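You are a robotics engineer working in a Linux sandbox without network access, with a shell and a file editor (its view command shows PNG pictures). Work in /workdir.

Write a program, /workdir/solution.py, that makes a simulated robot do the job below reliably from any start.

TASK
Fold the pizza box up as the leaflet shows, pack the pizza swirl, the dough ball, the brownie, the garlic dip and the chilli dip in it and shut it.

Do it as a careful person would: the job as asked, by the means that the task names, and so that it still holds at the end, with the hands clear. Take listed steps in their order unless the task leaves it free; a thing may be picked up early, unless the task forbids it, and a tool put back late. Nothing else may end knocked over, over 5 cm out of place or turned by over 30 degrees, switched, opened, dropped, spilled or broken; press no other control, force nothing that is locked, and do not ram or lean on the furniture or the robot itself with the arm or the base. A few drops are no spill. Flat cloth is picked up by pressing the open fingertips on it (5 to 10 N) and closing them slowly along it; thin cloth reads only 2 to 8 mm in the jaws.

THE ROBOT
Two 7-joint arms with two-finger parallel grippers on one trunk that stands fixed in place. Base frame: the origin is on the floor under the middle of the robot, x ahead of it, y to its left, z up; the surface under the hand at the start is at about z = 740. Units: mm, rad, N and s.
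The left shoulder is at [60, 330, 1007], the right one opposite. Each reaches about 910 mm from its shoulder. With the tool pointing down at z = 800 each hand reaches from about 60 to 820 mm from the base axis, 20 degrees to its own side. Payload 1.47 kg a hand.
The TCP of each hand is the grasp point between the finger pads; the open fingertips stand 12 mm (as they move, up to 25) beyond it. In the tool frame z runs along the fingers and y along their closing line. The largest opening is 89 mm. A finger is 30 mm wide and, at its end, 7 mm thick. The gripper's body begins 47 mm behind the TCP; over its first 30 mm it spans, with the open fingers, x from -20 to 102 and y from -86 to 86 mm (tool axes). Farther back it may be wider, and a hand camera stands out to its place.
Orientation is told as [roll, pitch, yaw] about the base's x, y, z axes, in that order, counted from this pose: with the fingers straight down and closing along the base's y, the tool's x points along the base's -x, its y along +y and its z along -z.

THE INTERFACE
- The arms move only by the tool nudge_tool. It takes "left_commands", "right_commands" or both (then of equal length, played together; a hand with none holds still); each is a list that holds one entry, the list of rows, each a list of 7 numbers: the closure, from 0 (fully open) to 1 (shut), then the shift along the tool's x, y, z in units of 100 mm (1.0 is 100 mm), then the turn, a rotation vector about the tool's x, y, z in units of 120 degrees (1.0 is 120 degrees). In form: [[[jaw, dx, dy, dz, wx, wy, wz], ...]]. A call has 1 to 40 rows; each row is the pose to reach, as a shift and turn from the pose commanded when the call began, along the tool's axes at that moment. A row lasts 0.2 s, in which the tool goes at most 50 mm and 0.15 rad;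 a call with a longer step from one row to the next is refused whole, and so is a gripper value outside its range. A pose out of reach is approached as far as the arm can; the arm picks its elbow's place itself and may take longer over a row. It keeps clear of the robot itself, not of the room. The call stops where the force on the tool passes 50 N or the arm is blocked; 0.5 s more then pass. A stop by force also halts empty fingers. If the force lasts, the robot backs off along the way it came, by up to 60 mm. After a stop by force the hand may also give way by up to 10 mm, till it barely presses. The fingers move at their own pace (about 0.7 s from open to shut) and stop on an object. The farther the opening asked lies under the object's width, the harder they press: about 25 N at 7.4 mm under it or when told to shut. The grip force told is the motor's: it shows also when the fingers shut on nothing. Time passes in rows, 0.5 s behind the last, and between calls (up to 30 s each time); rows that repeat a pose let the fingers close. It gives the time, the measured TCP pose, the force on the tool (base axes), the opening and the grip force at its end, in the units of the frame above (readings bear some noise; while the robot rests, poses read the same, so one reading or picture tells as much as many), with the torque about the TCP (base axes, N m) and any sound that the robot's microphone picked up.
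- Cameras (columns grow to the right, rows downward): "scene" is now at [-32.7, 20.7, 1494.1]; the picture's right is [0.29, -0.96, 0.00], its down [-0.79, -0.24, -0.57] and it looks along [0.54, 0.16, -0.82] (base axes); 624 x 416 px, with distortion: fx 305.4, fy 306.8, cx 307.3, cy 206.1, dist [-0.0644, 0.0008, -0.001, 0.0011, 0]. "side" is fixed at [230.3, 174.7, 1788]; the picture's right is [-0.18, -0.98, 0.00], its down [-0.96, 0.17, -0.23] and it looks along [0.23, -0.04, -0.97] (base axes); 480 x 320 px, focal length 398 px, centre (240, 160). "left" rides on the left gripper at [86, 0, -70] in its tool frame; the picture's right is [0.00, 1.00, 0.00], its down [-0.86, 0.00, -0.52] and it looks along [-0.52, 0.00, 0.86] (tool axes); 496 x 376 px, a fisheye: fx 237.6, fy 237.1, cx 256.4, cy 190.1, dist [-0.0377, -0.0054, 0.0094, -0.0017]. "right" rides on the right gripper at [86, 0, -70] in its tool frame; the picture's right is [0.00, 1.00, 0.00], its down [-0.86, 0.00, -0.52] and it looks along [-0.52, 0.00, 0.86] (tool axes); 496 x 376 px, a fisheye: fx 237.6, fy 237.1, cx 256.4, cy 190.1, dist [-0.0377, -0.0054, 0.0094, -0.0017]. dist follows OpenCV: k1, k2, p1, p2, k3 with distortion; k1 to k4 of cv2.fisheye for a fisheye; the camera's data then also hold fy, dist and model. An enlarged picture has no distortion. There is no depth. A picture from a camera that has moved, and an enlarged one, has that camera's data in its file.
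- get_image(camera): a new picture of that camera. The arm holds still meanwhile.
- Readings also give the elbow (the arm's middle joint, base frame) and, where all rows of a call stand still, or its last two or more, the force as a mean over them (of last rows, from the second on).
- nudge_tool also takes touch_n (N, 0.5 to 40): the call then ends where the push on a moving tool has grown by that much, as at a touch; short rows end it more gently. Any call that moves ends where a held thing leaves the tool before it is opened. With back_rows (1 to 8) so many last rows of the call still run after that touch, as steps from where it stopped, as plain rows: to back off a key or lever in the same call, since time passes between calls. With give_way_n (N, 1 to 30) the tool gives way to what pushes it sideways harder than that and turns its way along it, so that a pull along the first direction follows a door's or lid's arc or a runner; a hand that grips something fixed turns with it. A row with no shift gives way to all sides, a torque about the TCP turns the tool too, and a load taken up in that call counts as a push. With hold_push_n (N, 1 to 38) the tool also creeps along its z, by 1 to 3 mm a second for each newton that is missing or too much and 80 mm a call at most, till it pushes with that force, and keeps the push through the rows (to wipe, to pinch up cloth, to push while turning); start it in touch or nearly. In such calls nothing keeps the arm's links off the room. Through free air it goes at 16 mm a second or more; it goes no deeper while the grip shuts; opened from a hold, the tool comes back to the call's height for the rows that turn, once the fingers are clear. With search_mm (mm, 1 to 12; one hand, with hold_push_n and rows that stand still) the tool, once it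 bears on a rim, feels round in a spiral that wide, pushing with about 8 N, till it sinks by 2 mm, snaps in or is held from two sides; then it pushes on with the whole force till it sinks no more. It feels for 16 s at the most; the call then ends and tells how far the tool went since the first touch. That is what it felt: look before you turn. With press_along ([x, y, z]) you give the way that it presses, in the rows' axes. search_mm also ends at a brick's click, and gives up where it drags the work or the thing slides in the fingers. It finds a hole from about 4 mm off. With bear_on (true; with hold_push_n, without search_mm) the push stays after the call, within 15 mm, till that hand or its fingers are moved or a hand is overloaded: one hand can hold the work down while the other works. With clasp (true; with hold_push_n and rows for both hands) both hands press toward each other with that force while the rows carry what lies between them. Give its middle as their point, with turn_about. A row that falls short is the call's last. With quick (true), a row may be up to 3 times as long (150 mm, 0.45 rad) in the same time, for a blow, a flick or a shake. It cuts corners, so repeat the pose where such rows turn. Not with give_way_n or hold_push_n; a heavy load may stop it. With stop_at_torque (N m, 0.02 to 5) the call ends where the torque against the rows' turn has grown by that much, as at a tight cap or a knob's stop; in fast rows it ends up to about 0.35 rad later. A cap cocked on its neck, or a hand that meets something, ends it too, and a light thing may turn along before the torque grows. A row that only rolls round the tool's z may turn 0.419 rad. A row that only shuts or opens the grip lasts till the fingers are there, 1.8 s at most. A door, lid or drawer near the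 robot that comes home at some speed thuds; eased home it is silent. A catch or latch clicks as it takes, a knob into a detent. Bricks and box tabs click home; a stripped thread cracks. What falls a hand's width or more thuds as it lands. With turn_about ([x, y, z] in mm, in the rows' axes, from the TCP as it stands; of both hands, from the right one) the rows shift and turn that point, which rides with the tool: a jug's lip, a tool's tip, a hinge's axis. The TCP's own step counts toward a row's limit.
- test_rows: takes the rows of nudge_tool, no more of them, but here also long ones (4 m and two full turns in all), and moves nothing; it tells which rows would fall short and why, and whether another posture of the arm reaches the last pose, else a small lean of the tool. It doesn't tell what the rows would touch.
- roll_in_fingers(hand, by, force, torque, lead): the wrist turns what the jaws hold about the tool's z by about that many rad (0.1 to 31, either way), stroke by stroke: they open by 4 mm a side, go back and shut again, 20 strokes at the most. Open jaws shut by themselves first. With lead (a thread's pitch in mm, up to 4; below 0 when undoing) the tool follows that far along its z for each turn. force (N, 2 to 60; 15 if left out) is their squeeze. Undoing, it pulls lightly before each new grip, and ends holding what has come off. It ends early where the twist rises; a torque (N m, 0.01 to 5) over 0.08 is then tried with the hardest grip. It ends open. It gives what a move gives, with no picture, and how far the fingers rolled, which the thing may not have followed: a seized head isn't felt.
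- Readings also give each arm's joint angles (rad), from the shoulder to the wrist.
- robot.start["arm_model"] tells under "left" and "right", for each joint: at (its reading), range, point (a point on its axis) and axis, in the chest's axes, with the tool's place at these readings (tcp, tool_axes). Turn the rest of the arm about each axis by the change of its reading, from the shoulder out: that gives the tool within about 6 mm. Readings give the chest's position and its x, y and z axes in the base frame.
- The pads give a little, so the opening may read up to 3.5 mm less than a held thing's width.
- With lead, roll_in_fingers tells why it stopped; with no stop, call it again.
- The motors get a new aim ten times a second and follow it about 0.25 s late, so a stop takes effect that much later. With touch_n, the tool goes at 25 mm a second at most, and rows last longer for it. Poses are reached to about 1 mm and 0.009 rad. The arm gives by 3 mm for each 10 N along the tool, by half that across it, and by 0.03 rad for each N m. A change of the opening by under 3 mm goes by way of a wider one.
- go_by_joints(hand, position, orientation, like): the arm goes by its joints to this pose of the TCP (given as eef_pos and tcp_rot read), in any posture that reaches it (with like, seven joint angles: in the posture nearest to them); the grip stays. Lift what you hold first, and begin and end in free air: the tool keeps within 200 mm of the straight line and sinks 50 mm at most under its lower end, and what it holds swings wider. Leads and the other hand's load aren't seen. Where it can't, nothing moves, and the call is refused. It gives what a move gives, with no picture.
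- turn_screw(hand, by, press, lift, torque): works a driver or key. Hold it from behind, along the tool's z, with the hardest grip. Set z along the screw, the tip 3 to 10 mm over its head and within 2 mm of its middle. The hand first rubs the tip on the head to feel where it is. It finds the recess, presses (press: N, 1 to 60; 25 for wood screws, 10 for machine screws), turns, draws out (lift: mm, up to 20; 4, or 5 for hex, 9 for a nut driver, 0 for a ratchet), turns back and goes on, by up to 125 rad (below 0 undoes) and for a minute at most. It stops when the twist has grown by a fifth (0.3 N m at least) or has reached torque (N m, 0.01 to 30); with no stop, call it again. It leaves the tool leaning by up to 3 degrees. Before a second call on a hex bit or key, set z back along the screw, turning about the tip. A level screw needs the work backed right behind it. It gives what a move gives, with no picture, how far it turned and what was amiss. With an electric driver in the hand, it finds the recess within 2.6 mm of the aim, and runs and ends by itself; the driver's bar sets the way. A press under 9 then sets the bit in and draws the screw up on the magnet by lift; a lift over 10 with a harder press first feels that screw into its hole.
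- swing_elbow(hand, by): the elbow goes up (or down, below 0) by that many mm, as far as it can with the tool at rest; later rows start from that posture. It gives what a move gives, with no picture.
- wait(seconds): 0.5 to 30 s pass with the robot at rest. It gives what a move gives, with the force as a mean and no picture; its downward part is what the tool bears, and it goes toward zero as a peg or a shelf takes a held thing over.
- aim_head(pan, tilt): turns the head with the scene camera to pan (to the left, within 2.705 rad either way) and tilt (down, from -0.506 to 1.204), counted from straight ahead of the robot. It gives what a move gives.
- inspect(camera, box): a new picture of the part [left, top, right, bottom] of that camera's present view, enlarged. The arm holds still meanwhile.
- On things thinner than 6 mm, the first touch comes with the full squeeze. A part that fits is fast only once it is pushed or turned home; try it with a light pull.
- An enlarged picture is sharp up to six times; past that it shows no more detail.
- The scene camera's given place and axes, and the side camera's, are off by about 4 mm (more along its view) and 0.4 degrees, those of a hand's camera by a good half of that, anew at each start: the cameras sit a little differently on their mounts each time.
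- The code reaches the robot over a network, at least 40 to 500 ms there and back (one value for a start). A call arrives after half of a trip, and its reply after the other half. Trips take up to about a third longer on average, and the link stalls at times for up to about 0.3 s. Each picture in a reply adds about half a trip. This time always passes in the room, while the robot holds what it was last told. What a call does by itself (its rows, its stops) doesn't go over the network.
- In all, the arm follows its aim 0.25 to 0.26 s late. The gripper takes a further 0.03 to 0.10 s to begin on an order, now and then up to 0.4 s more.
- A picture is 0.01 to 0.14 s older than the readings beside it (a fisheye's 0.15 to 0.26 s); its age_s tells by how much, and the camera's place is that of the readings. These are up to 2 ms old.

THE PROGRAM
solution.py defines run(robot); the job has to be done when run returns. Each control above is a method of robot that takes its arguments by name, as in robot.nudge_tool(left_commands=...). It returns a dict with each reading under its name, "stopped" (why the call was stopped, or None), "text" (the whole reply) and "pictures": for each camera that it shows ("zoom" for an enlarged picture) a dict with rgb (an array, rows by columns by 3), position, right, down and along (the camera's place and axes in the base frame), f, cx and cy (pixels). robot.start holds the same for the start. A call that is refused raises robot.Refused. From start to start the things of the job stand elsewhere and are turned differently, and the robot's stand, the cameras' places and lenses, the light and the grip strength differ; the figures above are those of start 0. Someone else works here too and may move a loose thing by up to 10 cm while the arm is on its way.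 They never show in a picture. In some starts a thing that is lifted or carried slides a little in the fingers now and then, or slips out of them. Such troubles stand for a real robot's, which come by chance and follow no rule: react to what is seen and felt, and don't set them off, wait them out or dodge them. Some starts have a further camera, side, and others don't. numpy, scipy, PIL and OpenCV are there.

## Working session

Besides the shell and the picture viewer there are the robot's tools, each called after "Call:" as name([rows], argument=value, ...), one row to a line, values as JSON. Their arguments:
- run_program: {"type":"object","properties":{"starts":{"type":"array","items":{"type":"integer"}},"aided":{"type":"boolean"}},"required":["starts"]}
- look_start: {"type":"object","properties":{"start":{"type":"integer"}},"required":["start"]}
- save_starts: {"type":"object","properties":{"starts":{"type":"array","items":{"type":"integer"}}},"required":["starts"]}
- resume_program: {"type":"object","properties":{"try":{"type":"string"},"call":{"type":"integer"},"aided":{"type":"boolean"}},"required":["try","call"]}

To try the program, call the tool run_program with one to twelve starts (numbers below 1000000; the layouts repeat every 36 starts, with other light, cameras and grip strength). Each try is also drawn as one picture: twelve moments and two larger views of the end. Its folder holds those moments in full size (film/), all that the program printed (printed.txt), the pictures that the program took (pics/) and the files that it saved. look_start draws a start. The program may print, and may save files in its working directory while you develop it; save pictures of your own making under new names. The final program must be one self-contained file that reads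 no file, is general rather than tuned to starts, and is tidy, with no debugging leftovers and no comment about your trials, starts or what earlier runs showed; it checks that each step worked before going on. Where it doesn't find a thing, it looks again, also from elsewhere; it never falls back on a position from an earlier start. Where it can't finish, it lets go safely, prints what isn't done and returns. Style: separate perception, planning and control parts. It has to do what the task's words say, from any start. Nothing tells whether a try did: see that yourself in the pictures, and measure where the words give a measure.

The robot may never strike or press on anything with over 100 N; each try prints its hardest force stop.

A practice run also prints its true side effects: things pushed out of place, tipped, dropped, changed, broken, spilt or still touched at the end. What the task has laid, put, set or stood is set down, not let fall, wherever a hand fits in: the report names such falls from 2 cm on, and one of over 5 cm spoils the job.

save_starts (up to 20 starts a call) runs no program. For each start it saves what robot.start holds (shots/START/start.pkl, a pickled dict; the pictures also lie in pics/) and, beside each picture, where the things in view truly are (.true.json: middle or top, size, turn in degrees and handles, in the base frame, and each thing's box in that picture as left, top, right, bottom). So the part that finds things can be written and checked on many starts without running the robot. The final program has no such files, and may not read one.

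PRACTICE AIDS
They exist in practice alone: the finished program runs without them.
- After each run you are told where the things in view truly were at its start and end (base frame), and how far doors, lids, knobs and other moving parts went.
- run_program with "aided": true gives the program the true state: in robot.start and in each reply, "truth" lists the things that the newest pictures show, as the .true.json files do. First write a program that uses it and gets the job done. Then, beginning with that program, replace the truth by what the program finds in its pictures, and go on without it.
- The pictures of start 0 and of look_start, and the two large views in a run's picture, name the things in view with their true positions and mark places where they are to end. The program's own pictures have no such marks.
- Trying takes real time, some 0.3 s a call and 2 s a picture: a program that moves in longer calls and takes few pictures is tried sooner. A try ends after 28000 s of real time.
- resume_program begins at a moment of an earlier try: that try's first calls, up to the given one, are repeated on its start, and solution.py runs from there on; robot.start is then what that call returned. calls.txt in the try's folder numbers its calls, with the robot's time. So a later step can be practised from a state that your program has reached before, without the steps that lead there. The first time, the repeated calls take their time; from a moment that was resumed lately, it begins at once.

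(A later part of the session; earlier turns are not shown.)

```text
FAILED call 388 Trouble('stopped in row 4 (left hand): the arm was blocked; the commanded pose is now the measured one') @ pack:1437 > <genexpr>:1437 > pack_one:1408 > pick:1390 > travel:1036 > move:1007 Fs=89 Ns=89 Ffe=90 Nfe=90 Fbe=89 Nbe=90 f1=90 f2=81 f3=98 k1=22 k2=4 k3=50 Fw=95 Nw=96

start 13: the program ran to its end; ended at 39 s after 29 calls; force stops 1, the hardest at 50 N; side effects: none; picture: runs/051_start13/film.png
truly, at the start (base frame, mm): pizza box middle [413.0, 51.0, 741.0], turned 167.0 degrees; pizza swirl middle [550.0, 451.0, 761.0], turned -101.0 degrees; pizza box inside top [413.0, 49.0, 743.0], turned 167.0 degrees; dough ball middle [456.0, 468.0, 764.0], turned -61.0 degrees; brownie middle [363.0, 486.0, 760.0], turned -93.0 degrees; garlic dip middle [489.0, 383.0, 762.0], turned 79.0 degrees; chilli dip middle [395.0, 401.0, 762.0], turned 99.0 degrees; pizza box left side middle [528.0, 24.0, 741.0], turned to -0.0 degrees (shut 90.0, open 0.0); white serving board middle [449.0, 429.0, 745.0], turned 79.0 degrees; pizza box front wall middle [441.0, 171.0, 742.0], turned to 0.1 degrees (shut 90.0, open 0.0); pizza box back wall middle [385.0, -69.0, 742.0], turned to 0.0 degrees (shut 90.0, open 0.0); pizza box left front ear middle [556.0, 144.0, 742.0], turned to 0.1 degrees (shut 90.0, open 0.0); pizza box left back ear middle [501.0, -95.0, 742.0], turned to 0.0 degrees (shut 90.0, open 0.0); pizza box wall top middle [448.0, 200.0, 742.0], turned to -0.0 degrees (shut 90.0, open 0.0); pizza box right side middle [298.0, 77.0, 741.0], turned to 0.0 degrees (shut 90.0, open 0.0); pizza box inner wall middle [454.0, 229.0, 742.0], turned to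 -0.0 degrees (shut 90.0, open 0.0)
truly, at the end (base frame, mm): pizza box middle [419.0, 62.0, 742.0], turned 168.0 degrees; pizza swirl middle [550.0, 451.0, 761.0], turned -101.0 degrees; pizza box inside top [418.0, 61.0, 743.0], turned 168.0 degrees; dough ball middle [456.0, 468.0, 764.0], turned -61.0 degrees; brownie middle [363.0, 486.0, 760.0], turned -93.0 degrees; garlic dip middle [489.0, 383.0, 762.0], turned 79.0 degrees; chilli dip middle [395.0, 401.0, 762.0], turned 99.0 degrees; pizza box lid middle [369.0, -174.0, 743.0], turned to 0.8 degrees (shut 90.0, open 0.0); pizza box right lid wing middle [263.0, -155.0, 743.0], turned to 0.2 degrees (shut 90.0, open 0.0); pizza box front wall middle [444.0, 183.0, 742.0], turned to 0.0 degrees (shut 90.0, open 0.0); pizza box lid flap middle [346.0, -285.0, 745.0], turned to 1.3 degrees (shut 90.0, open 0.0); pizza box left lid wing middle [474.0, -200.0, 743.0], turned to 1.4 degrees (shut 90.0, open 0.0); pizza box right side middle [303.0, 86.0, 742.0], turned to 0.2 degrees (shut 90.0, open 0.0); pizza box left side middle [534.0, 38.0, 742.0], turned to 0.3 degrees (shut 90.0, open 0.0); pizza box back wall middle [393.0, -58.0, 741.0], turned to -0.0 degrees (shut 90.0, open 0.0); pizza box wall top middle [450.0, 212.0, 742.0], turned to -0.0 degrees (shut 90.0, open 0.0)
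truly, parts that move: pizza box left side turns from 90 (shut) to 0 (open) degrees: -0 at the start, -0 to 0.3 on the way, 0.3 at the end; pizza box front wall turns from 90 (shut) to 0 (open) degrees: 0.1 at the start, 0 to 0.1 on the way, 0 at the end; pizza box back wall turns from 90 (shut) to 0 (open) degrees: 0 at the start, 0 to 0.1 on the way, -0 at the end; pizza box left front ear turns from 90 (shut) to 0 (open) degrees: 0.1 at the start, 0.1 to 0.1 on the way, 0.1 at the end; pizza box left back ear turns from 90 (shut) to 0 (open) degrees: 0 at the start, 0 to 0 on the way, 0 at the end; pizza box wall top turns from 90 (shut) to 0 (open) degrees: -0 at the start, -0 to -0 on the way, -0 at the end; pizza box right side turns from 90 (shut) to 0 (open) degrees: 0 at the start, 0 to 0.2 on the way, 0.2 at the end; pizza box inner wall turns from 90 (shut) to 0 (open) degrees: -0 at the start, -0 to -0 on the way, -0 at the end
FAILED call 25 Trouble('stopped in row 7 (left hand): the force on the tool passed its limit at 50 N (the readings are from after the stop); the commanded pose is now the measured one') @ <lambda>:1155 > slide_box:1217 > drag:1082 > move:1007 k3=1 Fw=2

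start 17: the program ran to its end; ended at 107 s after 69 calls; force stops 1, the hardest at 50 N; side effects: none; picture: runs/051_start17/film.png
truly, at the start (base frame, mm): pizza box middle [371.0, 189.0, 741.0], turned -165.0 degrees; pizza swirl middle [504.0, 594.0, 761.0], turned -76.0 degrees; pizza box inside top [371.0, 188.0, 743.0], turned -165.0 degrees; dough ball middle [412.0, 571.0, 764.0], turned -36.0 degrees; brownie middle [320.0, 548.0, 760.0], turned -68.0 degrees; garlic dip middle [478.0, 507.0, 762.0], turned 104.0 degrees; chilli dip middle [384.0, 484.0, 762.0], turned 124.0 degrees; pizza box back wall middle [403.0, 70.0, 741.0], turned to -0.0 degrees (shut 90.0, open 0.0); pizza box left back ear middle [517.0, 102.0, 741.0], turned to 0.0 degrees (shut 90.0, open 0.0); pizza box lid middle [434.0, -44.0, 741.0], turned to 0.0 degrees (shut 90.0, open 0.0); pizza box left lid wing middle [539.0, -19.0, 741.0], turned to 0.0 degrees (shut 90.0, open 0.0); pizza box leaflet middle [711.0, 86.0, 873.0], turned -93.0 degrees; pizza box right back ear middle [289.0, 40.0, 741.0], turned to 0.0 degrees (shut 90.0, open 0.0); pizza box left side middle [485.0, 220.0, 741.0], turned to 0.0 degrees (shut 90.0, open 0.0); pizza box right lid wing middle [331.0, -75.0, 741.0], turned to 0.0 degrees (shut 90.0, open 0.0); pizza box lid flap middle [463.0, -153.0, 741.0], turned to 0.0 degrees (shut 90.0, open 0.0)
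truly, at the end (base frame, mm): pizza box middle [408.0, 177.0, 741.0], turned 180.0 degrees; pizza swirl middle [504.0, 594.0, 761.0], turned -76.0 degrees; pizza box inside top [408.0, 175.0, 743.0], turned 180.0 degrees; dough ball middle [412.0, 571.0, 764.0], turned -36.0 degrees; brownie middle [320.0, 548.0, 760.0], turned -68.0 degrees; garlic dip middle [478.0, 507.0, 762.0], turned 104.0 degrees; chilli dip middle [384.0, 484.0, 762.0], turned 124.0 degrees; pizza box left side middle [526.0, 176.0, 742.0], turned to 0.4 degrees (shut 90.0, open 0.0); pizza box right side middle [289.0, 177.0, 742.0], turned to 0.1 degrees (shut 90.0, open 0.0); pizza box left back ear middle [525.0, 53.0, 742.0], turned to 0.2 degrees (shut 90.0, open 0.0); pizza box left front ear middle [527.0, 298.0, 742.0], turned to 0.0 degrees (shut 90.0, open 0.0); pizza box front wall middle [409.0, 300.0, 742.0], turned to 0.1 degrees (shut 90.0, open 0.0); pizza box right front ear middle [291.0, 300.0, 742.0], turned to 0.0 degrees (shut 90.0, open 0.0); pizza box back wall middle [407.0, 53.0, 742.0], turned to 0.0 degrees (shut 90.0, open 0.0); pizza box right back ear middle [289.0, 55.0, 742.0], turned to 0.1 degrees (shut 90.0, open 0.0); pizza box wall top middle [409.0, 330.0, 742.0], turned to -0.0 degrees (shut 90.0, open 0.0)
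truly, parts that move: pizza box back wall turns from 90 (shut) to 0 (open) degrees: -0 at the start, -0 to 0.1 on the way, 0 at the end; pizza box left back ear turns from 90 (shut) to 0 (open) degrees: 0 at the start, 0 to 0.2 on the way, 0.2 at the end; pizza box lid turns from 90 (shut) to 0 (open) degrees: 0 at the start, 0 to 0 on the way, 0 at the end; pizza box left lid wing turns from 90 (shut) to 0 (open) degrees: 0 at the start, 0 to 0.2 on the way, 0.2 at the end; pizza box right back ear turns from 90 (shut) to 0 (open) degrees: 0 at the start, 0 to 0.1 on the way, 0.1 at the end; pizza box left side turns from 90 (shut) to 0 (open) degrees: 0 at the start, 0 to 0.4 on the way, 0.4 at the end; pizza box right lid wing turns from 90 (shut) to 0 (open) degrees: 0 at the start, 0 to 0.2 on the way, 0.2 at the end; pizza box lid flap turns from 90 (shut) to 0 (open) degrees: 0 at the start, 0 to 0.2 on the way, 0.2 at the end
FAILED call 65 Trouble('stopped in row 3 (right hand): the force on the tool passed its limit at 50 N (the readings are from after the stop); the commanded pose is now the measured one') @ fold_sides:1260 > fold:1242 > lift:1232 > lift_edge:1106 > push:1047

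start 18: the program ran to its end; ended at 294 s after 145 calls; force stops 0; side effects: none; picture: runs/051_start18/film.png
truly, at the start (base frame, mm): pizza box middle [477.0, 170.0, 741.0], turned -172.0 degrees; pizza swirl middle [798.0, 500.0, 761.0], turned -96.0 degrees; pizza box inside top [477.0, 169.0, 743.0], turned -172.0 degrees; dough ball middle [704.0, 510.0, 764.0], turned -56.0 degrees; brownie middle [609.0, 521.0, 760.0], turned -88.0 degrees; garlic dip middle [743.0, 427.0, 762.0], turned 84.0 degrees; chilli dip middle [647.0, 438.0, 762.0], turned 104.0 degrees; pizza box back wall middle [494.0, 48.0, 741.0], turned to -0.0 degrees (shut 90.0, open 0.0); pizza box right back ear middle [377.0, 33.0, 741.0], turned to 0.0 degrees (shut 90.0, open 0.0); pizza box lid middle [510.0, -69.0, 741.0], turned to 0.0 degrees (shut 90.0, open 0.0); pizza box right side middle [360.0, 154.0, 741.0], turned to 0.0 degrees (shut 90.0, open 0.0); pizza box right lid wing middle [403.0, -87.0, 741.0], turned to 0.0 degrees (shut 90.0, open 0.0); pizza box left back ear middle [611.0, 65.0, 741.0], turned to 0.0 degrees (shut 90.0, open 0.0); pizza box left lid wing middle [617.0, -58.0, 741.0], turned to 0.0 degrees (shut 90.0, open 0.0); pizza box left side middle [594.0, 186.0, 741.0], turned to 0.0 degrees (shut 90.0, open 0.0); pizza box right front ear middle [344.0, 276.0, 741.0], turned to -0.0 degrees (shut 90.0, open 0.0)
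truly, at the end (base frame, mm): pizza box middle [507.0, 202.0, 741.0], turned -171.0 degrees; pizza swirl middle [800.0, 501.0, 761.0], turned -98.0 degrees; pizza box inside top [507.0, 201.0, 743.0], turned -171.0 degrees; dough ball middle [706.0, 514.0, 764.0], turned -58.0 degrees; brownie middle [612.0, 527.0, 760.0], turned -90.0 degrees; garlic dip middle [743.0, 430.0, 762.0], turned 82.0 degrees; chilli dip middle [648.0, 443.0, 762.0], turned 102.0 degrees; pizza box inner wall middle [482.0, 352.0, 805.0], turned to 17.6 degrees (shut 90.0, open 0.0); pizza box wall top middle [484.0, 339.0, 779.0], turned to 7.6 degrees (shut 90.0, open 0.0); pizza box right back ear middle [459.0, 99.0, 770.0], turned to 89.0 degrees (shut 90.0, open 0.0); pizza box right side middle [414.0, 187.0, 768.0], turned to 85.6 degrees (shut 90.0, open 0.0); pizza box left back ear middle [585.0, 121.0, 770.0], turned to 90.9 degrees (shut 90.0, open 0.0); pizza box front wall middle [488.0, 317.0, 759.0], turned to 41.1 degrees (shut 90.0, open 0.0); pizza box left side middle [599.0, 218.0, 768.0], turned to 86.3 degrees (shut 90.0, open 0.0); pizza box back wall middle [527.0, 81.0, 741.0], turned to 0.0 degrees (shut 90.0, open 0.0); pizza box left front ear middle [555.0, 303.0, 770.0], turned to 93.5 degrees (shut 90.0, open 0.0)
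truly, parts that move: pizza box back wall turns from 90 (shut) to 0 (open) degrees: -0 at the start, -0 to 0.2 on the way, 0 at the end; pizza box right back ear turns from 90 (shut) to 0 (open) degrees: 0 at the start, -48 to 151.6 on the way, 89 at the end; pizza box lid turns from 90 (shut) to 0 (open) degrees: 0 at the start, -0.1 to 0 on the way, -0.1 at the end; pizza box right side turns from 90 (shut) to 0 (open) degrees: 0 at the start, 0 to 151.8 on the way, 85.6 at the end; pizza box right lid wing turns from 90 (shut) to 0 (open) degrees: 0 at the start, 0 to 0.3 on the way, 0.3 at the end; pizza box left back ear turns from 90 (shut) to 0 (open) degrees: 0 at the start, -58.6 to 156 on the way, 90.9 at the end; pizza box left lid wing turns from 90 (shut) to 0 (open) degrees: 0 at the start, 0 to 0.3 on the way, 0.2 at the end; pizza box left side turns from 90 (shut) to 0 (open) degrees: 0 at the start, 0 to 155 on the way, 86.3 at the end
FAILED call 141 Trouble('stopped in row 19 (left hand): the arm was blocked; the commanded pose is now the measured one') @ fold_front:1294 > move:1007 Fs=86 Ns=86 Ffe=94 Nfe=88 Fbe=91 Nbe=89 f1=41 f2=8 f3=18

start 21: the program ran to its end; ended at 48 s after 29 calls; force stops 1, the hardest at 50 N; side effects: none; picture: runs/051_start21/film.png
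truly, at the start (base frame, mm): pizza box middle [412.0, 179.0, 741.0], turned -158.0 degrees; pizza swirl middle [345.0, 471.0, 761.0], turned 104.0 degrees; pizza box inside top [413.0, 177.0, 743.0], turned -158.0 degrees; dough ball middle [437.0, 494.0, 764.0], turned 144.0 degrees; brownie middle [529.0, 518.0, 760.0], turned 112.0 degrees; garlic dip middle [371.0, 558.0, 762.0], turned -76.0 degrees; chilli dip middle [464.0, 582.0, 762.0], turned -56.0 degrees; pizza box back wall middle [459.0, 65.0, 742.0], turned to 0.0 degrees (shut 90.0, open 0.0); pizza box left back ear middle [568.0, 111.0, 741.0], turned to 0.0 degrees (shut 90.0, open 0.0); pizza box right back ear middle [350.0, 20.0, 741.0], turned to 0.0 degrees (shut 90.0, open 0.0); pizza box lid middle [505.0, -44.0, 742.0], turned to 0.5 degrees (shut 90.0, open 0.0); white serving board middle [427.0, 533.0, 745.0], turned -76.0 degrees; pizza box left side middle [521.0, 224.0, 741.0], turned to 0.0 degrees (shut 90.0, open 0.0); pizza box left lid wing middle [606.0, -6.0, 742.0], turned to -0.0 degrees (shut 90.0, open 0.0); pizza box right side middle [303.0, 134.0, 741.0], turned to 0.0 degrees (shut 90.0, open 0.0); pizza box right lid wing middle [406.0, -89.0, 742.0], turned to -0.0 degrees (shut 90.0, open 0.0)
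truly, at the end (base frame, mm): pizza box middle [411.0, 180.0, 741.0], turned -158.0 degrees; pizza swirl middle [345.0, 471.0, 761.0], turned 104.0 degrees; pizza box inside top [412.0, 179.0, 743.0], turned -158.0 degrees; dough ball middle [437.0, 494.0, 764.0], turned 144.0 degrees; brownie middle [529.0, 518.0, 760.0], turned 112.0 degrees; garlic dip middle [371.0, 558.0, 762.0], turned -76.0 degrees; chilli dip middle [464.0, 582.0, 762.0], turned -56.0 degrees; pizza box lid middle [501.0, -43.0, 742.0], turned to 0.5 degrees (shut 90.0, open 0.0); pizza box left lid wing middle [603.0, -6.0, 742.0], turned to 0.4 degrees (shut 90.0, open 0.0); pizza box front wall middle [365.0, 295.0, 742.0], turned to 0.0 degrees (shut 90.0, open 0.0); pizza box right lid wing middle [403.0, -87.0, 742.0], turned to 0.5 degrees (shut 90.0, open 0.0); pizza box lid flap middle [544.0, -149.0, 744.0], turned to 1.2 degrees (shut 90.0, open 0.0); pizza box right side middle [301.0, 136.0, 742.0], turned to 0.2 degrees (shut 90.0, open 0.0); pizza box left side middle [521.0, 225.0, 742.0], turned to 0.6 degrees (shut 90.0, open 0.0); pizza box back wall middle [457.0, 66.0, 741.0], turned to 0.0 degrees (shut 90.0, open 0.0); pizza box wall top middle [354.0, 322.0, 742.0], turned to 0.0 degrees (shut 90.0, open 0.0)
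truly, parts that move: pizza box back wall turns from 90 (shut) to 0 (open) degrees: 0 at the start, 0 to 0 on the way, 0 at the end; pizza box left back ear turns from 90 (shut) to 0 (open) degrees: 0 at the start, 0 to 0 on the way, 0 at the end; pizza box right back ear turns from 90 (shut) to 0 (open) degrees: 0 at the start, 0 to 0 on the way, 0 at the end; pizza box lid turns from 90 (shut) to 0 (open) degrees: 0.5 at the start, 0.4 to 0.5 on the way, 0.5 at the end; pizza box left side turns from 90 (shut) to 0 (open) degrees: 0 at the start, 0 to 0.6 on the way, 0.6 at the end; pizza box left lid wing turns from 90 (shut) to 0 (open) degrees: -0 at the start, -0 to 0.4 on the way, 0.4 at the end; pizza box right side turns from 90 (shut) to 0 (open) degrees: 0 at the start, 0 to 0.2 on the way, 0.2 at the end; pizza box right lid wing turns from 90 (shut) to 0 (open) degrees: -0 at the start, -0 to 0.5 on the way, 0.5 at the end
FAILED call 25 Trouble('stopped in row 5 (left hand): the force on the tool passed its limit at 50 N (the readings are from after the stop); the commanded pose is now the measured one') @ <lambda>:1155 > slide_box:1217 > drag:1082 > move:1007 k3=1

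start 24: the program ran to its end; ended at 727 s after 368 calls; force stops 1, the hardest at 50 N; side effects: none; picture: runs/051_start24/film.png
truly, at the start (base frame, mm): pizza box middle [484.0, 167.0, 741.0], turned 177.0 degrees; pizza swirl middle [474.0, 462.0, 761.0], turned 88.0 degrees; pizza box inside top [484.0, 165.0, 743.0], turned 177.0 degrees; dough ball middle [569.0, 459.0, 764.0], turned 128.0 degrees; brownie middle [664.0, 456.0, 760.0], turned 96.0 degrees; garlic dip middle [523.0, 538.0, 762.0], turned -92.0 degrees; chilli dip middle [619.0, 536.0, 762.0], turned -72.0 degrees; pizza box right back ear middle [361.0, 50.0, 741.0], turned to 0.0 degrees (shut 90.0, open 0.0); pizza box back wall middle [479.0, 44.0, 741.0], turned to -0.0 degrees (shut 90.0, open 0.0); pizza box right side middle [366.0, 172.0, 741.0], turned to 0.0 degrees (shut 90.0, open 0.0); pizza box right lid wing middle [366.0, -73.0, 741.0], turned to 0.0 degrees (shut 90.0, open 0.0); pizza box lid middle [474.0, -74.0, 741.0], turned to 0.0 degrees (shut 90.0, open 0.0); pizza box inner wall middle [492.0, 349.0, 741.0], turned to -0.0 degrees (shut 90.0, open 0.0); pizza box wall top middle [491.0, 320.0, 741.0], turned to -0.0 degrees (shut 90.0, open 0.0); pizza box right front ear middle [372.0, 294.0, 741.0], turned to -0.0 degrees (shut 90.0, open 0.0); pizza box front wall middle [490.0, 290.0, 741.0], turned to -0.0 degrees (shut 90.0, open 0.0)
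truly, at the end (base frame, mm): pizza box middle [530.0, 165.0, 741.0], turned 174.0 degrees; pizza swirl middle [556.0, 126.0, 754.0], turned 64.0 degrees; pizza box inside top [530.0, 163.0, 743.0], turned 174.0 degrees; dough ball middle [490.0, 133.0, 757.0], turned 109.0 degrees; brownie middle [533.0, 197.0, 753.0], turned 83.0 degrees; garlic dip middle [523.0, 538.0, 762.0], turned -92.0 degrees; chilli dip middle [619.0, 536.0, 762.0], turned -72.0 degrees; white serving board middle [570.0, 499.0, 745.0], turned -92.0 degrees; pizza box lid flap middle [494.0, -148.0, 863.0], turned to 53.0 degrees (shut 90.0, open 0.0); yellow cloth middle [468.0, -354.0, 760.0]; red-striped towel middle [639.0, -320.0, 759.0]; pizza box lid middle [504.0, -62.0, 802.0], turned to 3.7 degrees (shut 90.0, open 0.0); pizza box left lid wing middle [589.0, -66.0, 822.0], turned to 96.3 degrees (shut 90.0, open 0.0); pizza box right lid wing middle [421.0, -47.0, 822.0], turned to 95.9 degrees (shut 90.0, open 0.0); pizza box wall top middle [540.0, 258.0, 795.0], turned to 80.1 degrees (shut 90.0, open 0.0); pizza box right front ear middle [478.0, 265.0, 769.0], turned to 89.6 degrees (shut 90.0, open 0.0)
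truly, parts that move: pizza box right back ear turns from 90 (shut) to 0 (open) degrees: 0 at the start, -46.9 to 155.7 on the way, 89.6 at the end; pizza box back wall turns from 90 (shut) to 0 (open) degrees: -0 at the start, -0.2 to 90.5 on the way, 22.3 at the end; pizza box right side turns from 90 (shut) to 0 (open) degrees: 0 at the start, 0 to 151.4 on the way, 88.7 at the end; pizza box right lid wing turns from 90 (shut) to 0 (open) degrees: 0 at the start, 0 to 163.2 on the way, 95.9 at the end; pizza box lid turns from 90 (shut) to 0 (open) degrees: 0 at the start, -0.2 to 3.7 on the way, 3.7 at the end; pizza box inner wall turns from 90 (shut) to 0 (open) degrees: -0 at the start, -0 to 120.8 on the way, 99 at the end; pizza box wall top turns from 90 (shut) to 0 (open) degrees: -0 at the start, -0 to 80.6 on the way, 80.1 at the end; pizza box right front ear turns from 90 (shut) to 0 (open) degrees: -0 at the start, -46.9 to 149.4 on the way, 89.6 at the end
FAILED call 365 Trouble('stopped in row 4 (left hand): the force on the tool passed its limit at 50 N (the readings are from after the stop); the commanded pose is now the measured one') @ pack:1437 > <genexpr>:1437 > pack_one:1408 > pick:1390 > travel:1036 > move:1007 Fs=89 Ns=89 Ffe=90 Nfe=90 Fbe=92 Nbe=90 f1=90 f2=80 f3=99 k1=22 k2=4 k3=53 Fw=96 Nw=96

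start 27: the program ran to its end; ended at 40 s after 29 calls; force stops 1, the hardest at 50 N; side effects: none; picture: runs/051_start27/film.png
truly, at the start (base frame, mm): pizza box middle [468.0, 181.0, 742.0], turned -155.0 degrees; pizza swirl middle [454.0, 508.0, 761.0], turned 90.0 degrees; pizza box inside top [469.0, 179.0, 743.0], turned -155.0 degrees; dough ball middle [549.0, 508.0, 764.0], turned 130.0 degrees; brownie middle [644.0, 509.0, 760.0], turned 98.0 degrees; garlic dip middle [501.0, 586.0, 762.0], turned -90.0 degrees; chilli dip middle [597.0, 587.0, 762.0], turned -70.0 degrees; pizza box right back ear middle [413.0, 20.0, 742.0], turned to 0.0 degrees (shut 90.0, open 0.0); pizza box right side middle [361.0, 131.0, 742.0], turned to -0.0 degrees (shut 90.0, open 0.0); pizza box back wall middle [521.0, 69.0, 742.0], turned to -0.0 degrees (shut 90.0, open 0.0); pizza box right lid wing middle [474.0, -87.0, 742.0], turned to -0.0 degrees (shut 90.0, open 0.0); pizza box inner wall middle [391.0, 346.0, 742.0], turned to -0.0 degrees (shut 90.0, open 0.0); pizza box right front ear middle [310.0, 242.0, 742.0], turned to 0.0 degrees (shut 90.0, open 0.0); white serving board middle [549.0, 548.0, 745.0], turned -90.0 degrees; pizza box wall top middle [403.0, 319.0, 742.0], turned to -0.0 degrees (shut 90.0, open 0.0); pizza box lid middle [571.0, -38.0, 742.0], turned to 0.5 degrees (shut 90.0, open 0.0)
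truly, at the end (base frame, mm): pizza box middle [468.0, 184.0, 741.0], turned -156.0 degrees; pizza swirl middle [454.0, 508.0, 761.0], turned 90.0 degrees; pizza box inside top [469.0, 182.0, 743.0], turned -156.0 degrees; dough ball middle [549.0, 508.0, 764.0], turned 130.0 degrees; brownie middle [644.0, 509.0, 760.0], turned 98.0 degrees; garlic dip middle [501.0, 586.0, 762.0], turned -90.0 degrees; chilli dip middle [597.0, 587.0, 762.0], turned -70.0 degrees; pizza box lid middle [566.0, -36.0, 743.0], turned to 0.7 degrees (shut 90.0, open 0.0); pizza box right lid wing middle [469.0, -83.0, 743.0], turned to 0.2 degrees (shut 90.0, open 0.0); pizza box front wall middle [418.0, 297.0, 742.0], turned to 0.0 degrees (shut 90.0, open 0.0); pizza box lid flap middle [612.0, -140.0, 745.0], turned to 1.3 degrees (shut 90.0, open 0.0); pizza box left lid wing middle [666.0, 4.0, 743.0], turned to 0.4 degrees (shut 90.0, open 0.0); pizza box back wall middle [518.0, 71.0, 742.0], turned to 0.0 degrees (shut 90.0, open 0.0); pizza box right side middle [360.0, 136.0, 742.0], turned to 0.1 degrees (shut 90.0, open 0.0); pizza box left side middle [576.0, 232.0, 742.0], turned to 0.5 degrees (shut 90.0, open 0.0); pizza box wall top middle [406.0, 324.0, 742.0], turned to -0.0 degrees (shut 90.0, open 0.0)
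truly, parts that move: pizza box right back ear turns from 90 (shut) to 0 (open) degrees: 0 at the start, 0 to 0 on the way, 0 at the end; pizza box right side turns from 90 (shut) to 0 (open) degrees: -0 at the start, -0 to 0.1 on the way, 0.1 at the end; pizza box back wall turns from 90 (shut) to 0 (open) degrees: -0 at the start, -0 to -0 on the way, 0 at the end; pizza box right lid wing turns from 90 (shut) to 0 (open) degrees: -0 at the start, -0 to 0.2 on the way, 0.2 at the end; pizza box inner wall turns from 90 (shut) to 0 (open) degrees: -0 at the start, -0 to -0 on the way, -0 at the end; pizza box right front ear turns from 90 (shut) to 0 (open) degrees: 0 at the start, 0 to 0 on the way, 0 at the end; pizza box wall top turns from 90 (shut) to 0 (open) degrees: -0 at the start, -0 to -0 on the way, -0 at the end; pizza box lid turns from 90 (shut) to 0 (open) degrees: 0.5 at the start, 0.4 to 0.7 on the way, 0.7 at the end
FAILED call 25 Trouble('stopped in row 7 (left hand): the force on the tool passed its limit at 50 N (the readings are from after the stop); the commanded pose is now the measured one') @ <lambda>:1155 > slide_box:1217 > drag:1082 > move:1007 k3=1

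start 31: the program ran to its end; ended at 285 s after 126 calls; force stops 0; side effects: none; picture: runs/051_start31/film.png
truly, at the start (base frame, mm): pizza box middle [374.0, 210.0, 741.0], turned 179.0 degrees; pizza swirl middle [424.0, 528.0, 761.0], turned 95.0 degrees; pizza box inside top [374.0, 208.0, 743.0], turned 179.0 degrees; dough ball middle [518.0, 536.0, 764.0], turned 135.0 degrees; brownie middle [613.0, 544.0, 760.0], turned 103.0 degrees; garlic dip middle [464.0, 609.0, 762.0], turned -85.0 degrees; chilli dip middle [560.0, 617.0, 762.0], turned -65.0 degrees; pizza box back wall middle [371.0, 86.0, 741.0], turned to -0.0 degrees (shut 90.0, open 0.0); pizza box left back ear middle [489.0, 85.0, 741.0], turned to 0.0 degrees (shut 90.0, open 0.0); pizza box lid middle [369.0, -32.0, 741.0], turned to 0.0 degrees (shut 90.0, open 0.0); white serving board middle [515.0, 576.0, 745.0], turned -85.0 degrees; pizza box right back ear middle [253.0, 89.0, 741.0], turned to 0.0 degrees (shut 90.0, open 0.0); pizza box inner wall middle [377.0, 392.0, 741.0], turned to -0.0 degrees (shut 90.0, open 0.0); pizza box left lid wing middle [477.0, -37.0, 741.0], turned to 0.0 degrees (shut 90.0, open 0.0); pizza box wall top middle [377.0, 363.0, 741.0], turned to -0.0 degrees (shut 90.0, open 0.0); pizza box right lid wing middle [261.0, -33.0, 741.0], turned to 0.0 degrees (shut 90.0, open 0.0)
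truly, at the end (base frame, mm): pizza box middle [379.0, 214.0, 741.0], turned -178.0 degrees; pizza swirl middle [424.0, 528.0, 761.0], turned 95.0 degrees; pizza box inside top [379.0, 212.0, 743.0], turned -178.0 degrees; dough ball middle [518.0, 536.0, 764.0], turned 135.0 degrees; brownie middle [613.0, 544.0, 760.0], turned 103.0 degrees; garlic dip middle [464.0, 609.0, 762.0], turned -85.0 degrees; chilli dip middle [560.0, 617.0, 762.0], turned -65.0 degrees; pizza box right back ear middle [315.0, 121.0, 772.0], turned to 95.4 degrees (shut 90.0, open 0.0); pizza box right front ear middle [266.0, 330.0, 766.0], turned to -25.8 degrees (shut 90.0, open 0.0); pizza box right side middle [283.0, 210.0, 768.0], turned to 80.9 degrees (shut 90.0, open 0.0); pizza box back wall middle [383.0, 91.0, 742.0], turned to 0.0 degrees (shut 90.0, open 0.0); pizza box left back ear middle [447.0, 123.0, 771.0], turned to 88.6 degrees (shut 90.0, open 0.0); pizza box left side middle [473.0, 218.0, 768.0], turned to 84.6 degrees (shut 90.0, open 0.0); pizza box left front ear middle [440.0, 307.0, 771.0], turned to 94.4 degrees (shut 90.0, open 0.0); pizza box front wall middle [374.0, 337.0, 742.0], turned to 0.0 degrees (shut 90.0, open 0.0); pizza box wall top middle [373.0, 367.0, 742.0], turned to -0.0 degrees (shut 90.0, open 0.0)
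truly, parts that move: pizza box back wall turns from 90 (shut) to 0 (open) degrees: -0 at the start, -0 to 0.2 on the way, 0 at the end; pizza box left back ear turns from 90 (shut) to 0 (open) degrees: 0 at the start, -64.5 to 151 on the way, 88.6 at the end; pizza box lid turns from 90 (shut) to 0 (open) degrees: 0 at the start, 0 to 0.4 on the way, 0.2 at the end; pizza box right back ear turns from 90 (shut) to 0 (open) degrees: 0 at the start, -52.6 to 162 on the way, 95.4 at the end; pizza box inner wall turns from 90 (shut) to 0 (open) degrees: -0 at the start, -0 to -0 on the way, -0 at the end; pizza box left lid wing turns from 90 (shut) to 0 (open) degrees: 0 at the start, 0 to 0.1 on the way, 0.1 at the end; pizza box wall top turns from 90 (shut) to 0 (open) degrees: -0 at the start, -0 to -0 on the way, -0 at the end; pizza box right lid wing turns from 90 (shut) to 0 (open) degrees: 0 at the start, 0 to 0.1 on the way, 0.1 at the end
FAILED call 122 Trouble("left hand out of reach, approached as far as the arm can: row 1 (row 1: the arm would meet the robot's body; short by 13.0 mm and 0.0 rad)") @ fold_ears:1285 > fold_ear:1269 > move:1013 > check_arrival:1023 Fs=85 Ns=81 Ffe=94 Nfe=-26 Fbe=89 Nbe=95 k3=2

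start 32: the program ran to its end; ended at 39 s after 29 calls; force stops 1, the hardest at 50 N; side effects: none; picture: runs/051_start32/film.png
truly, at the start (base frame, mm): pizza box middle [482.0, 163.0, 741.0], turned 177.0 degrees; pizza swirl middle [474.0, 575.0, 761.0], turned -85.0 degrees; pizza box inside top [482.0, 161.0, 743.0], turned 177.0 degrees; dough ball middle [379.0, 567.0, 764.0], turned -45.0 degrees; brownie middle [285.0, 559.0, 760.0], turned -77.0 degrees; garlic dip middle [434.0, 493.0, 762.0], turned 95.0 degrees; chilli dip middle [338.0, 486.0, 762.0], turned 115.0 degrees; white serving board middle [383.0, 527.0, 745.0], turned 95.0 degrees; pizza box left back ear middle [593.0, 34.0, 741.0], turned to 0.0 degrees (shut 90.0, open 0.0); pizza box back wall middle [476.0, 40.0, 742.0], turned to 0.1 degrees (shut 90.0, open 0.0); pizza box left lid wing middle [577.0, -87.0, 743.0], turned to -0.0 degrees (shut 90.0, open 0.0); pizza box lid middle [469.0, -78.0, 743.0], turned to 0.7 degrees (shut 90.0, open 0.0); pizza box inner wall middle [491.0, 345.0, 742.0], turned to 0.0 degrees (shut 90.0, open 0.0); pizza box wall top middle [490.0, 316.0, 742.0], turned to 0.0 degrees (shut 90.0, open 0.0); pizza box left side middle [600.0, 157.0, 741.0], turned to 0.0 degrees (shut 90.0, open 0.0); pizza box right front ear middle [370.0, 291.0, 742.0], turned to 0.0 degrees (shut 90.0, open 0.0)
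truly, at the end (base frame, mm): pizza box middle [458.0, 186.0, 741.0], turned 174.0 degrees; pizza swirl middle [474.0, 575.0, 761.0], turned -85.0 degrees; pizza box inside top [458.0, 185.0, 743.0], turned 174.0 degrees; dough ball middle [379.0, 567.0, 764.0], turned -45.0 degrees; brownie middle [285.0, 559.0, 760.0], turned -77.0 degrees; garlic dip middle [434.0, 493.0, 762.0], turned 95.0 degrees; chilli dip middle [338.0, 486.0, 762.0], turned 115.0 degrees; pizza box lid middle [434.0, -54.0, 744.0], turned to 1.6 degrees (shut 90.0, open 0.0); pizza box right lid wing middle [326.0, -47.0, 745.0], turned to 0.7 degrees (shut 90.0, open 0.0); pizza box front wall middle [470.0, 309.0, 742.0], turned to 0.0 degrees (shut 90.0, open 0.0); pizza box lid flap middle [423.0, -167.0, 748.0], turned to 0.7 degrees (shut 90.0, open 0.0); pizza box right side middle [341.0, 198.0, 742.0], turned to 0.8 degrees (shut 90.0, open 0.0); pizza box left lid wing middle [541.0, -68.0, 745.0], turned to 0.4 degrees (shut 90.0, open 0.0); pizza box back wall middle [446.0, 64.0, 742.0], turned to 0.1 degrees (shut 90.0, open 0.0); pizza box left side middle [576.0, 175.0, 742.0], turned to 0.9 degrees (shut 90.0, open 0.0); pizza box wall top middle [473.0, 339.0, 742.0], turned to -0.0 degrees (shut 90.0, open 0.0)
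truly, parts that move: pizza box left back ear turns from 90 (shut) to 0 (open) degrees: 0 at the start, 0 to 0 on the way, 0 at the end; pizza box back wall turns from 90 (shut) to 0 (open) degrees: 0.1 at the start, -0 to 0.1 on the way, 0.1 at the end; pizza box left lid wing turns from 90 (shut) to 0 (open) degrees: -0 at the start, -0 to 0.4 on the way, 0.4 at the end; pizza box lid turns from 90 (shut) to 0 (open) degrees: 0.7 at the start, 0.6 to 1.6 on the way, 1.6 at the end; pizza box inner wall turns from 90 (shut) to 0 (open) degrees: 0 at the start, 0 to 0 on the way, 0 at the end; pizza box wall top turns from 90 (shut) to 0 (open) degrees: 0 at the start, 0 to 0 on the way, -0 at the end; pizza box left side turns from 90 (shut) to 0 (open) degrees: 0 at the start, 0 to 0.9 on the way, 0.9 at the end; pizza box right front ear turns from 90 (shut) to 0 (open) degrees: 0 at the start, 0 to 0 on the way, 0 at the end
FAILED call 25 Trouble('stopped in row 12 (left hand): the force on the tool passed its limit at 50 N (the readings are from after the stop); the commanded pose is now the measured one') @ <lambda>:1155 > slide_box:1217 > drag:1082 > move:1007 Fs=1 Ns=1 k2=1 k3=1

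start 34: the program ran to its end; ended at 597 s after 314 calls; force stops 1, the hardest at 50 N; side effects: none; picture: runs/051_start34/film.png
truly, at the start (base frame, mm): pizza box middle [552.0, 252.0, 741.0], turned 155.0 degrees; pizza swirl middle [553.0, 646.0, 761.0], turned -87.0 degrees; pizza box inside top [551.0, 250.0, 743.0], turned 155.0 degrees; dough ball middle [458.0, 641.0, 764.0], turned -47.0 degrees; brownie middle [363.0, 637.0, 760.0], turned -79.0 degrees; garlic dip middle [510.0, 566.0, 762.0], turned 93.0 degrees; chilli dip middle [414.0, 561.0, 762.0], turned 113.0 degrees; pizza box lid middle [451.0, 32.0, 741.0], turned to 0.0 degrees (shut 90.0, open 0.0); white serving board middle [460.0, 601.0, 745.0], turned 93.0 degrees; pizza box right front ear middle [495.0, 412.0, 741.0], turned to -0.0 degrees (shut 90.0, open 0.0); pizza box left lid wing middle [548.0, -16.0, 741.0], turned to 0.0 degrees (shut 90.0, open 0.0); pizza box lid flap middle [404.0, -71.0, 741.0], turned to 0.0 degrees (shut 90.0, open 0.0); pizza box right lid wing middle [352.0, 74.0, 741.0], turned to 0.0 degrees (shut 90.0, open 0.0); pizza box back wall middle [500.0, 139.0, 741.0], turned to -0.0 degrees (shut 90.0, open 0.0); pizza box left back ear middle [608.0, 91.0, 741.0], turned to 0.0 degrees (shut 90.0, open 0.0); pizza box right side middle [444.0, 301.0, 741.0], turned to 0.0 degrees (shut 90.0, open 0.0)
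truly, at the end (base frame, mm): pizza box middle [461.0, 265.0, 741.0], turned 176.0 degrees; pizza swirl middle [553.0, 646.0, 761.0], turned -87.0 degrees; pizza box inside top [461.0, 263.0, 743.0], turned 176.0 degrees; dough ball middle [458.0, 641.0, 764.0], turned -47.0 degrees; brownie middle [363.0, 637.0, 760.0], turned -79.0 degrees; garlic dip middle [510.0, 566.0, 762.0], turned 93.0 degrees; chilli dip middle [414.0, 561.0, 762.0], turned 113.0 degrees; white serving board middle [460.0, 601.0, 745.0], turned 93.0 degrees; pizza box lid flap middle [438.0, -51.0, 861.0], turned to 51.0 degrees (shut 90.0, open 0.0); yellow cloth middle [418.0, -254.0, 760.0]; red-striped towel middle [590.0, -220.0, 759.0]; pizza box lid middle [445.0, 37.0, 801.0], turned to 3.4 degrees (shut 90.0, open 0.0); pizza box left lid wing middle [530.0, 36.0, 821.0], turned to 96.0 degrees (shut 90.0, open 0.0); pizza box right lid wing middle [360.0, 49.0, 821.0], turned to 95.5 degrees (shut 90.0, open 0.0); pizza box left front ear middle [531.0, 353.0, 769.0], turned to 89.6 degrees (shut 90.0, open 0.0); pizza box wall top middle [468.0, 358.0, 795.0], turned to 86.1 degrees (shut 90.0, open 0.0)
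truly, parts that move: pizza box lid turns from 90 (shut) to 0 (open) degrees: 0 at the start, -0.2 to 3.4 on the way, 3.4 at the end; pizza box right front ear turns from 90 (shut) to 0 (open) degrees: -0 at the start, -44.3 to 151.9 on the way, 89.6 at the end; pizza box left lid wing turns from 90 (shut) to 0 (open) degrees: 0 at the start, 0 to 164.5 on the way, 96 at the end; pizza box lid flap turns from 90 (shut) to 0 (open) degrees: 0 at the start, 0 to 95.7 on the way, 51 at the end; pizza box right lid wing turns from 90 (shut) to 0 (open) degrees: 0 at the start, 0 to 163.8 on the way, 95.5 at the end; pizza box back wall turns from 90 (shut) to 0 (open) degrees: -0 at the start, -0.1 to 90.5 on the way, 22.1 at the end; pizza box left back ear turns from 90 (shut) to 0 (open) degrees: 0 at the start, -68 to 150.2 on the way, 87.8 at the end; pizza box right side turns from 90 (shut) to 0 (open) degrees: 0 at the start, 0 to 151.2 on the way, 89 at the end
FAILED call 311 Trouble('stopped in row 4 (left hand): the force on the tool passed its limit at 50 N (the readings are from after the stop); the commanded pose is now the measured one') @ pack:1437 > <genexpr>:1437 > pack_one:1408 > pick:1390 > travel:1036 > move:1007 Fs=89 Ns=89 Ffe=90 Nfe=90 Fbe=88 Nbe=85 f1=90 f2=86 f3=93 k1=22 k2=3 k3=51 Fw=96 Nw=96
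```

```bash
cd /workdir; ls; ls src dev; wc -l src/*; ls runs | tail -20
```

```text
dev
geo.py
lay0.png
lay1.png
leaf.png
pics
rect.png
runs
sheet_scene0.png
sheet_scene1.png
sheet_side0.png
sheet_side1.png
shots
solution.py
src
start0
summ.py
v.png
dev:
build.py
e1.py
e10.py
e11.py
e12.py
e2.py
e3.py
e4.py
e5.py
e6.py
e7.py
e8.py
e9.py
ed.py
fitk.py
fitk2.py
grect.py
layouts.py
lib0.py
lib1.py
lib2.py
lib3.py
lib4.py
old_solution_046.py
ov.py
rect.py
rooms.pkl
sheet.py
t1.py
t2.py
t3.py
t4.py
t5.py
t6.py
t7.py
wrap.py

src:
p0_model.py
p1_see.py
p2_plan.py
p3_ctl.py
p4_job.py
  213 src/p0_model.py
  402 src/p1_see.py
  288 src/p2_plan.py
  233 src/p3_ctl.py
  355 src/p4_job.py
 1491 total
043_start2
044_start2
045_start2
046_start2
047_start2
048_start2
049_start2
050_start2
051_start12
051_start13
051_start17
051_start18
051_start21
051_start24
051_start27
051_start3
051_start31
051_start32
051_start34
051_start6
```

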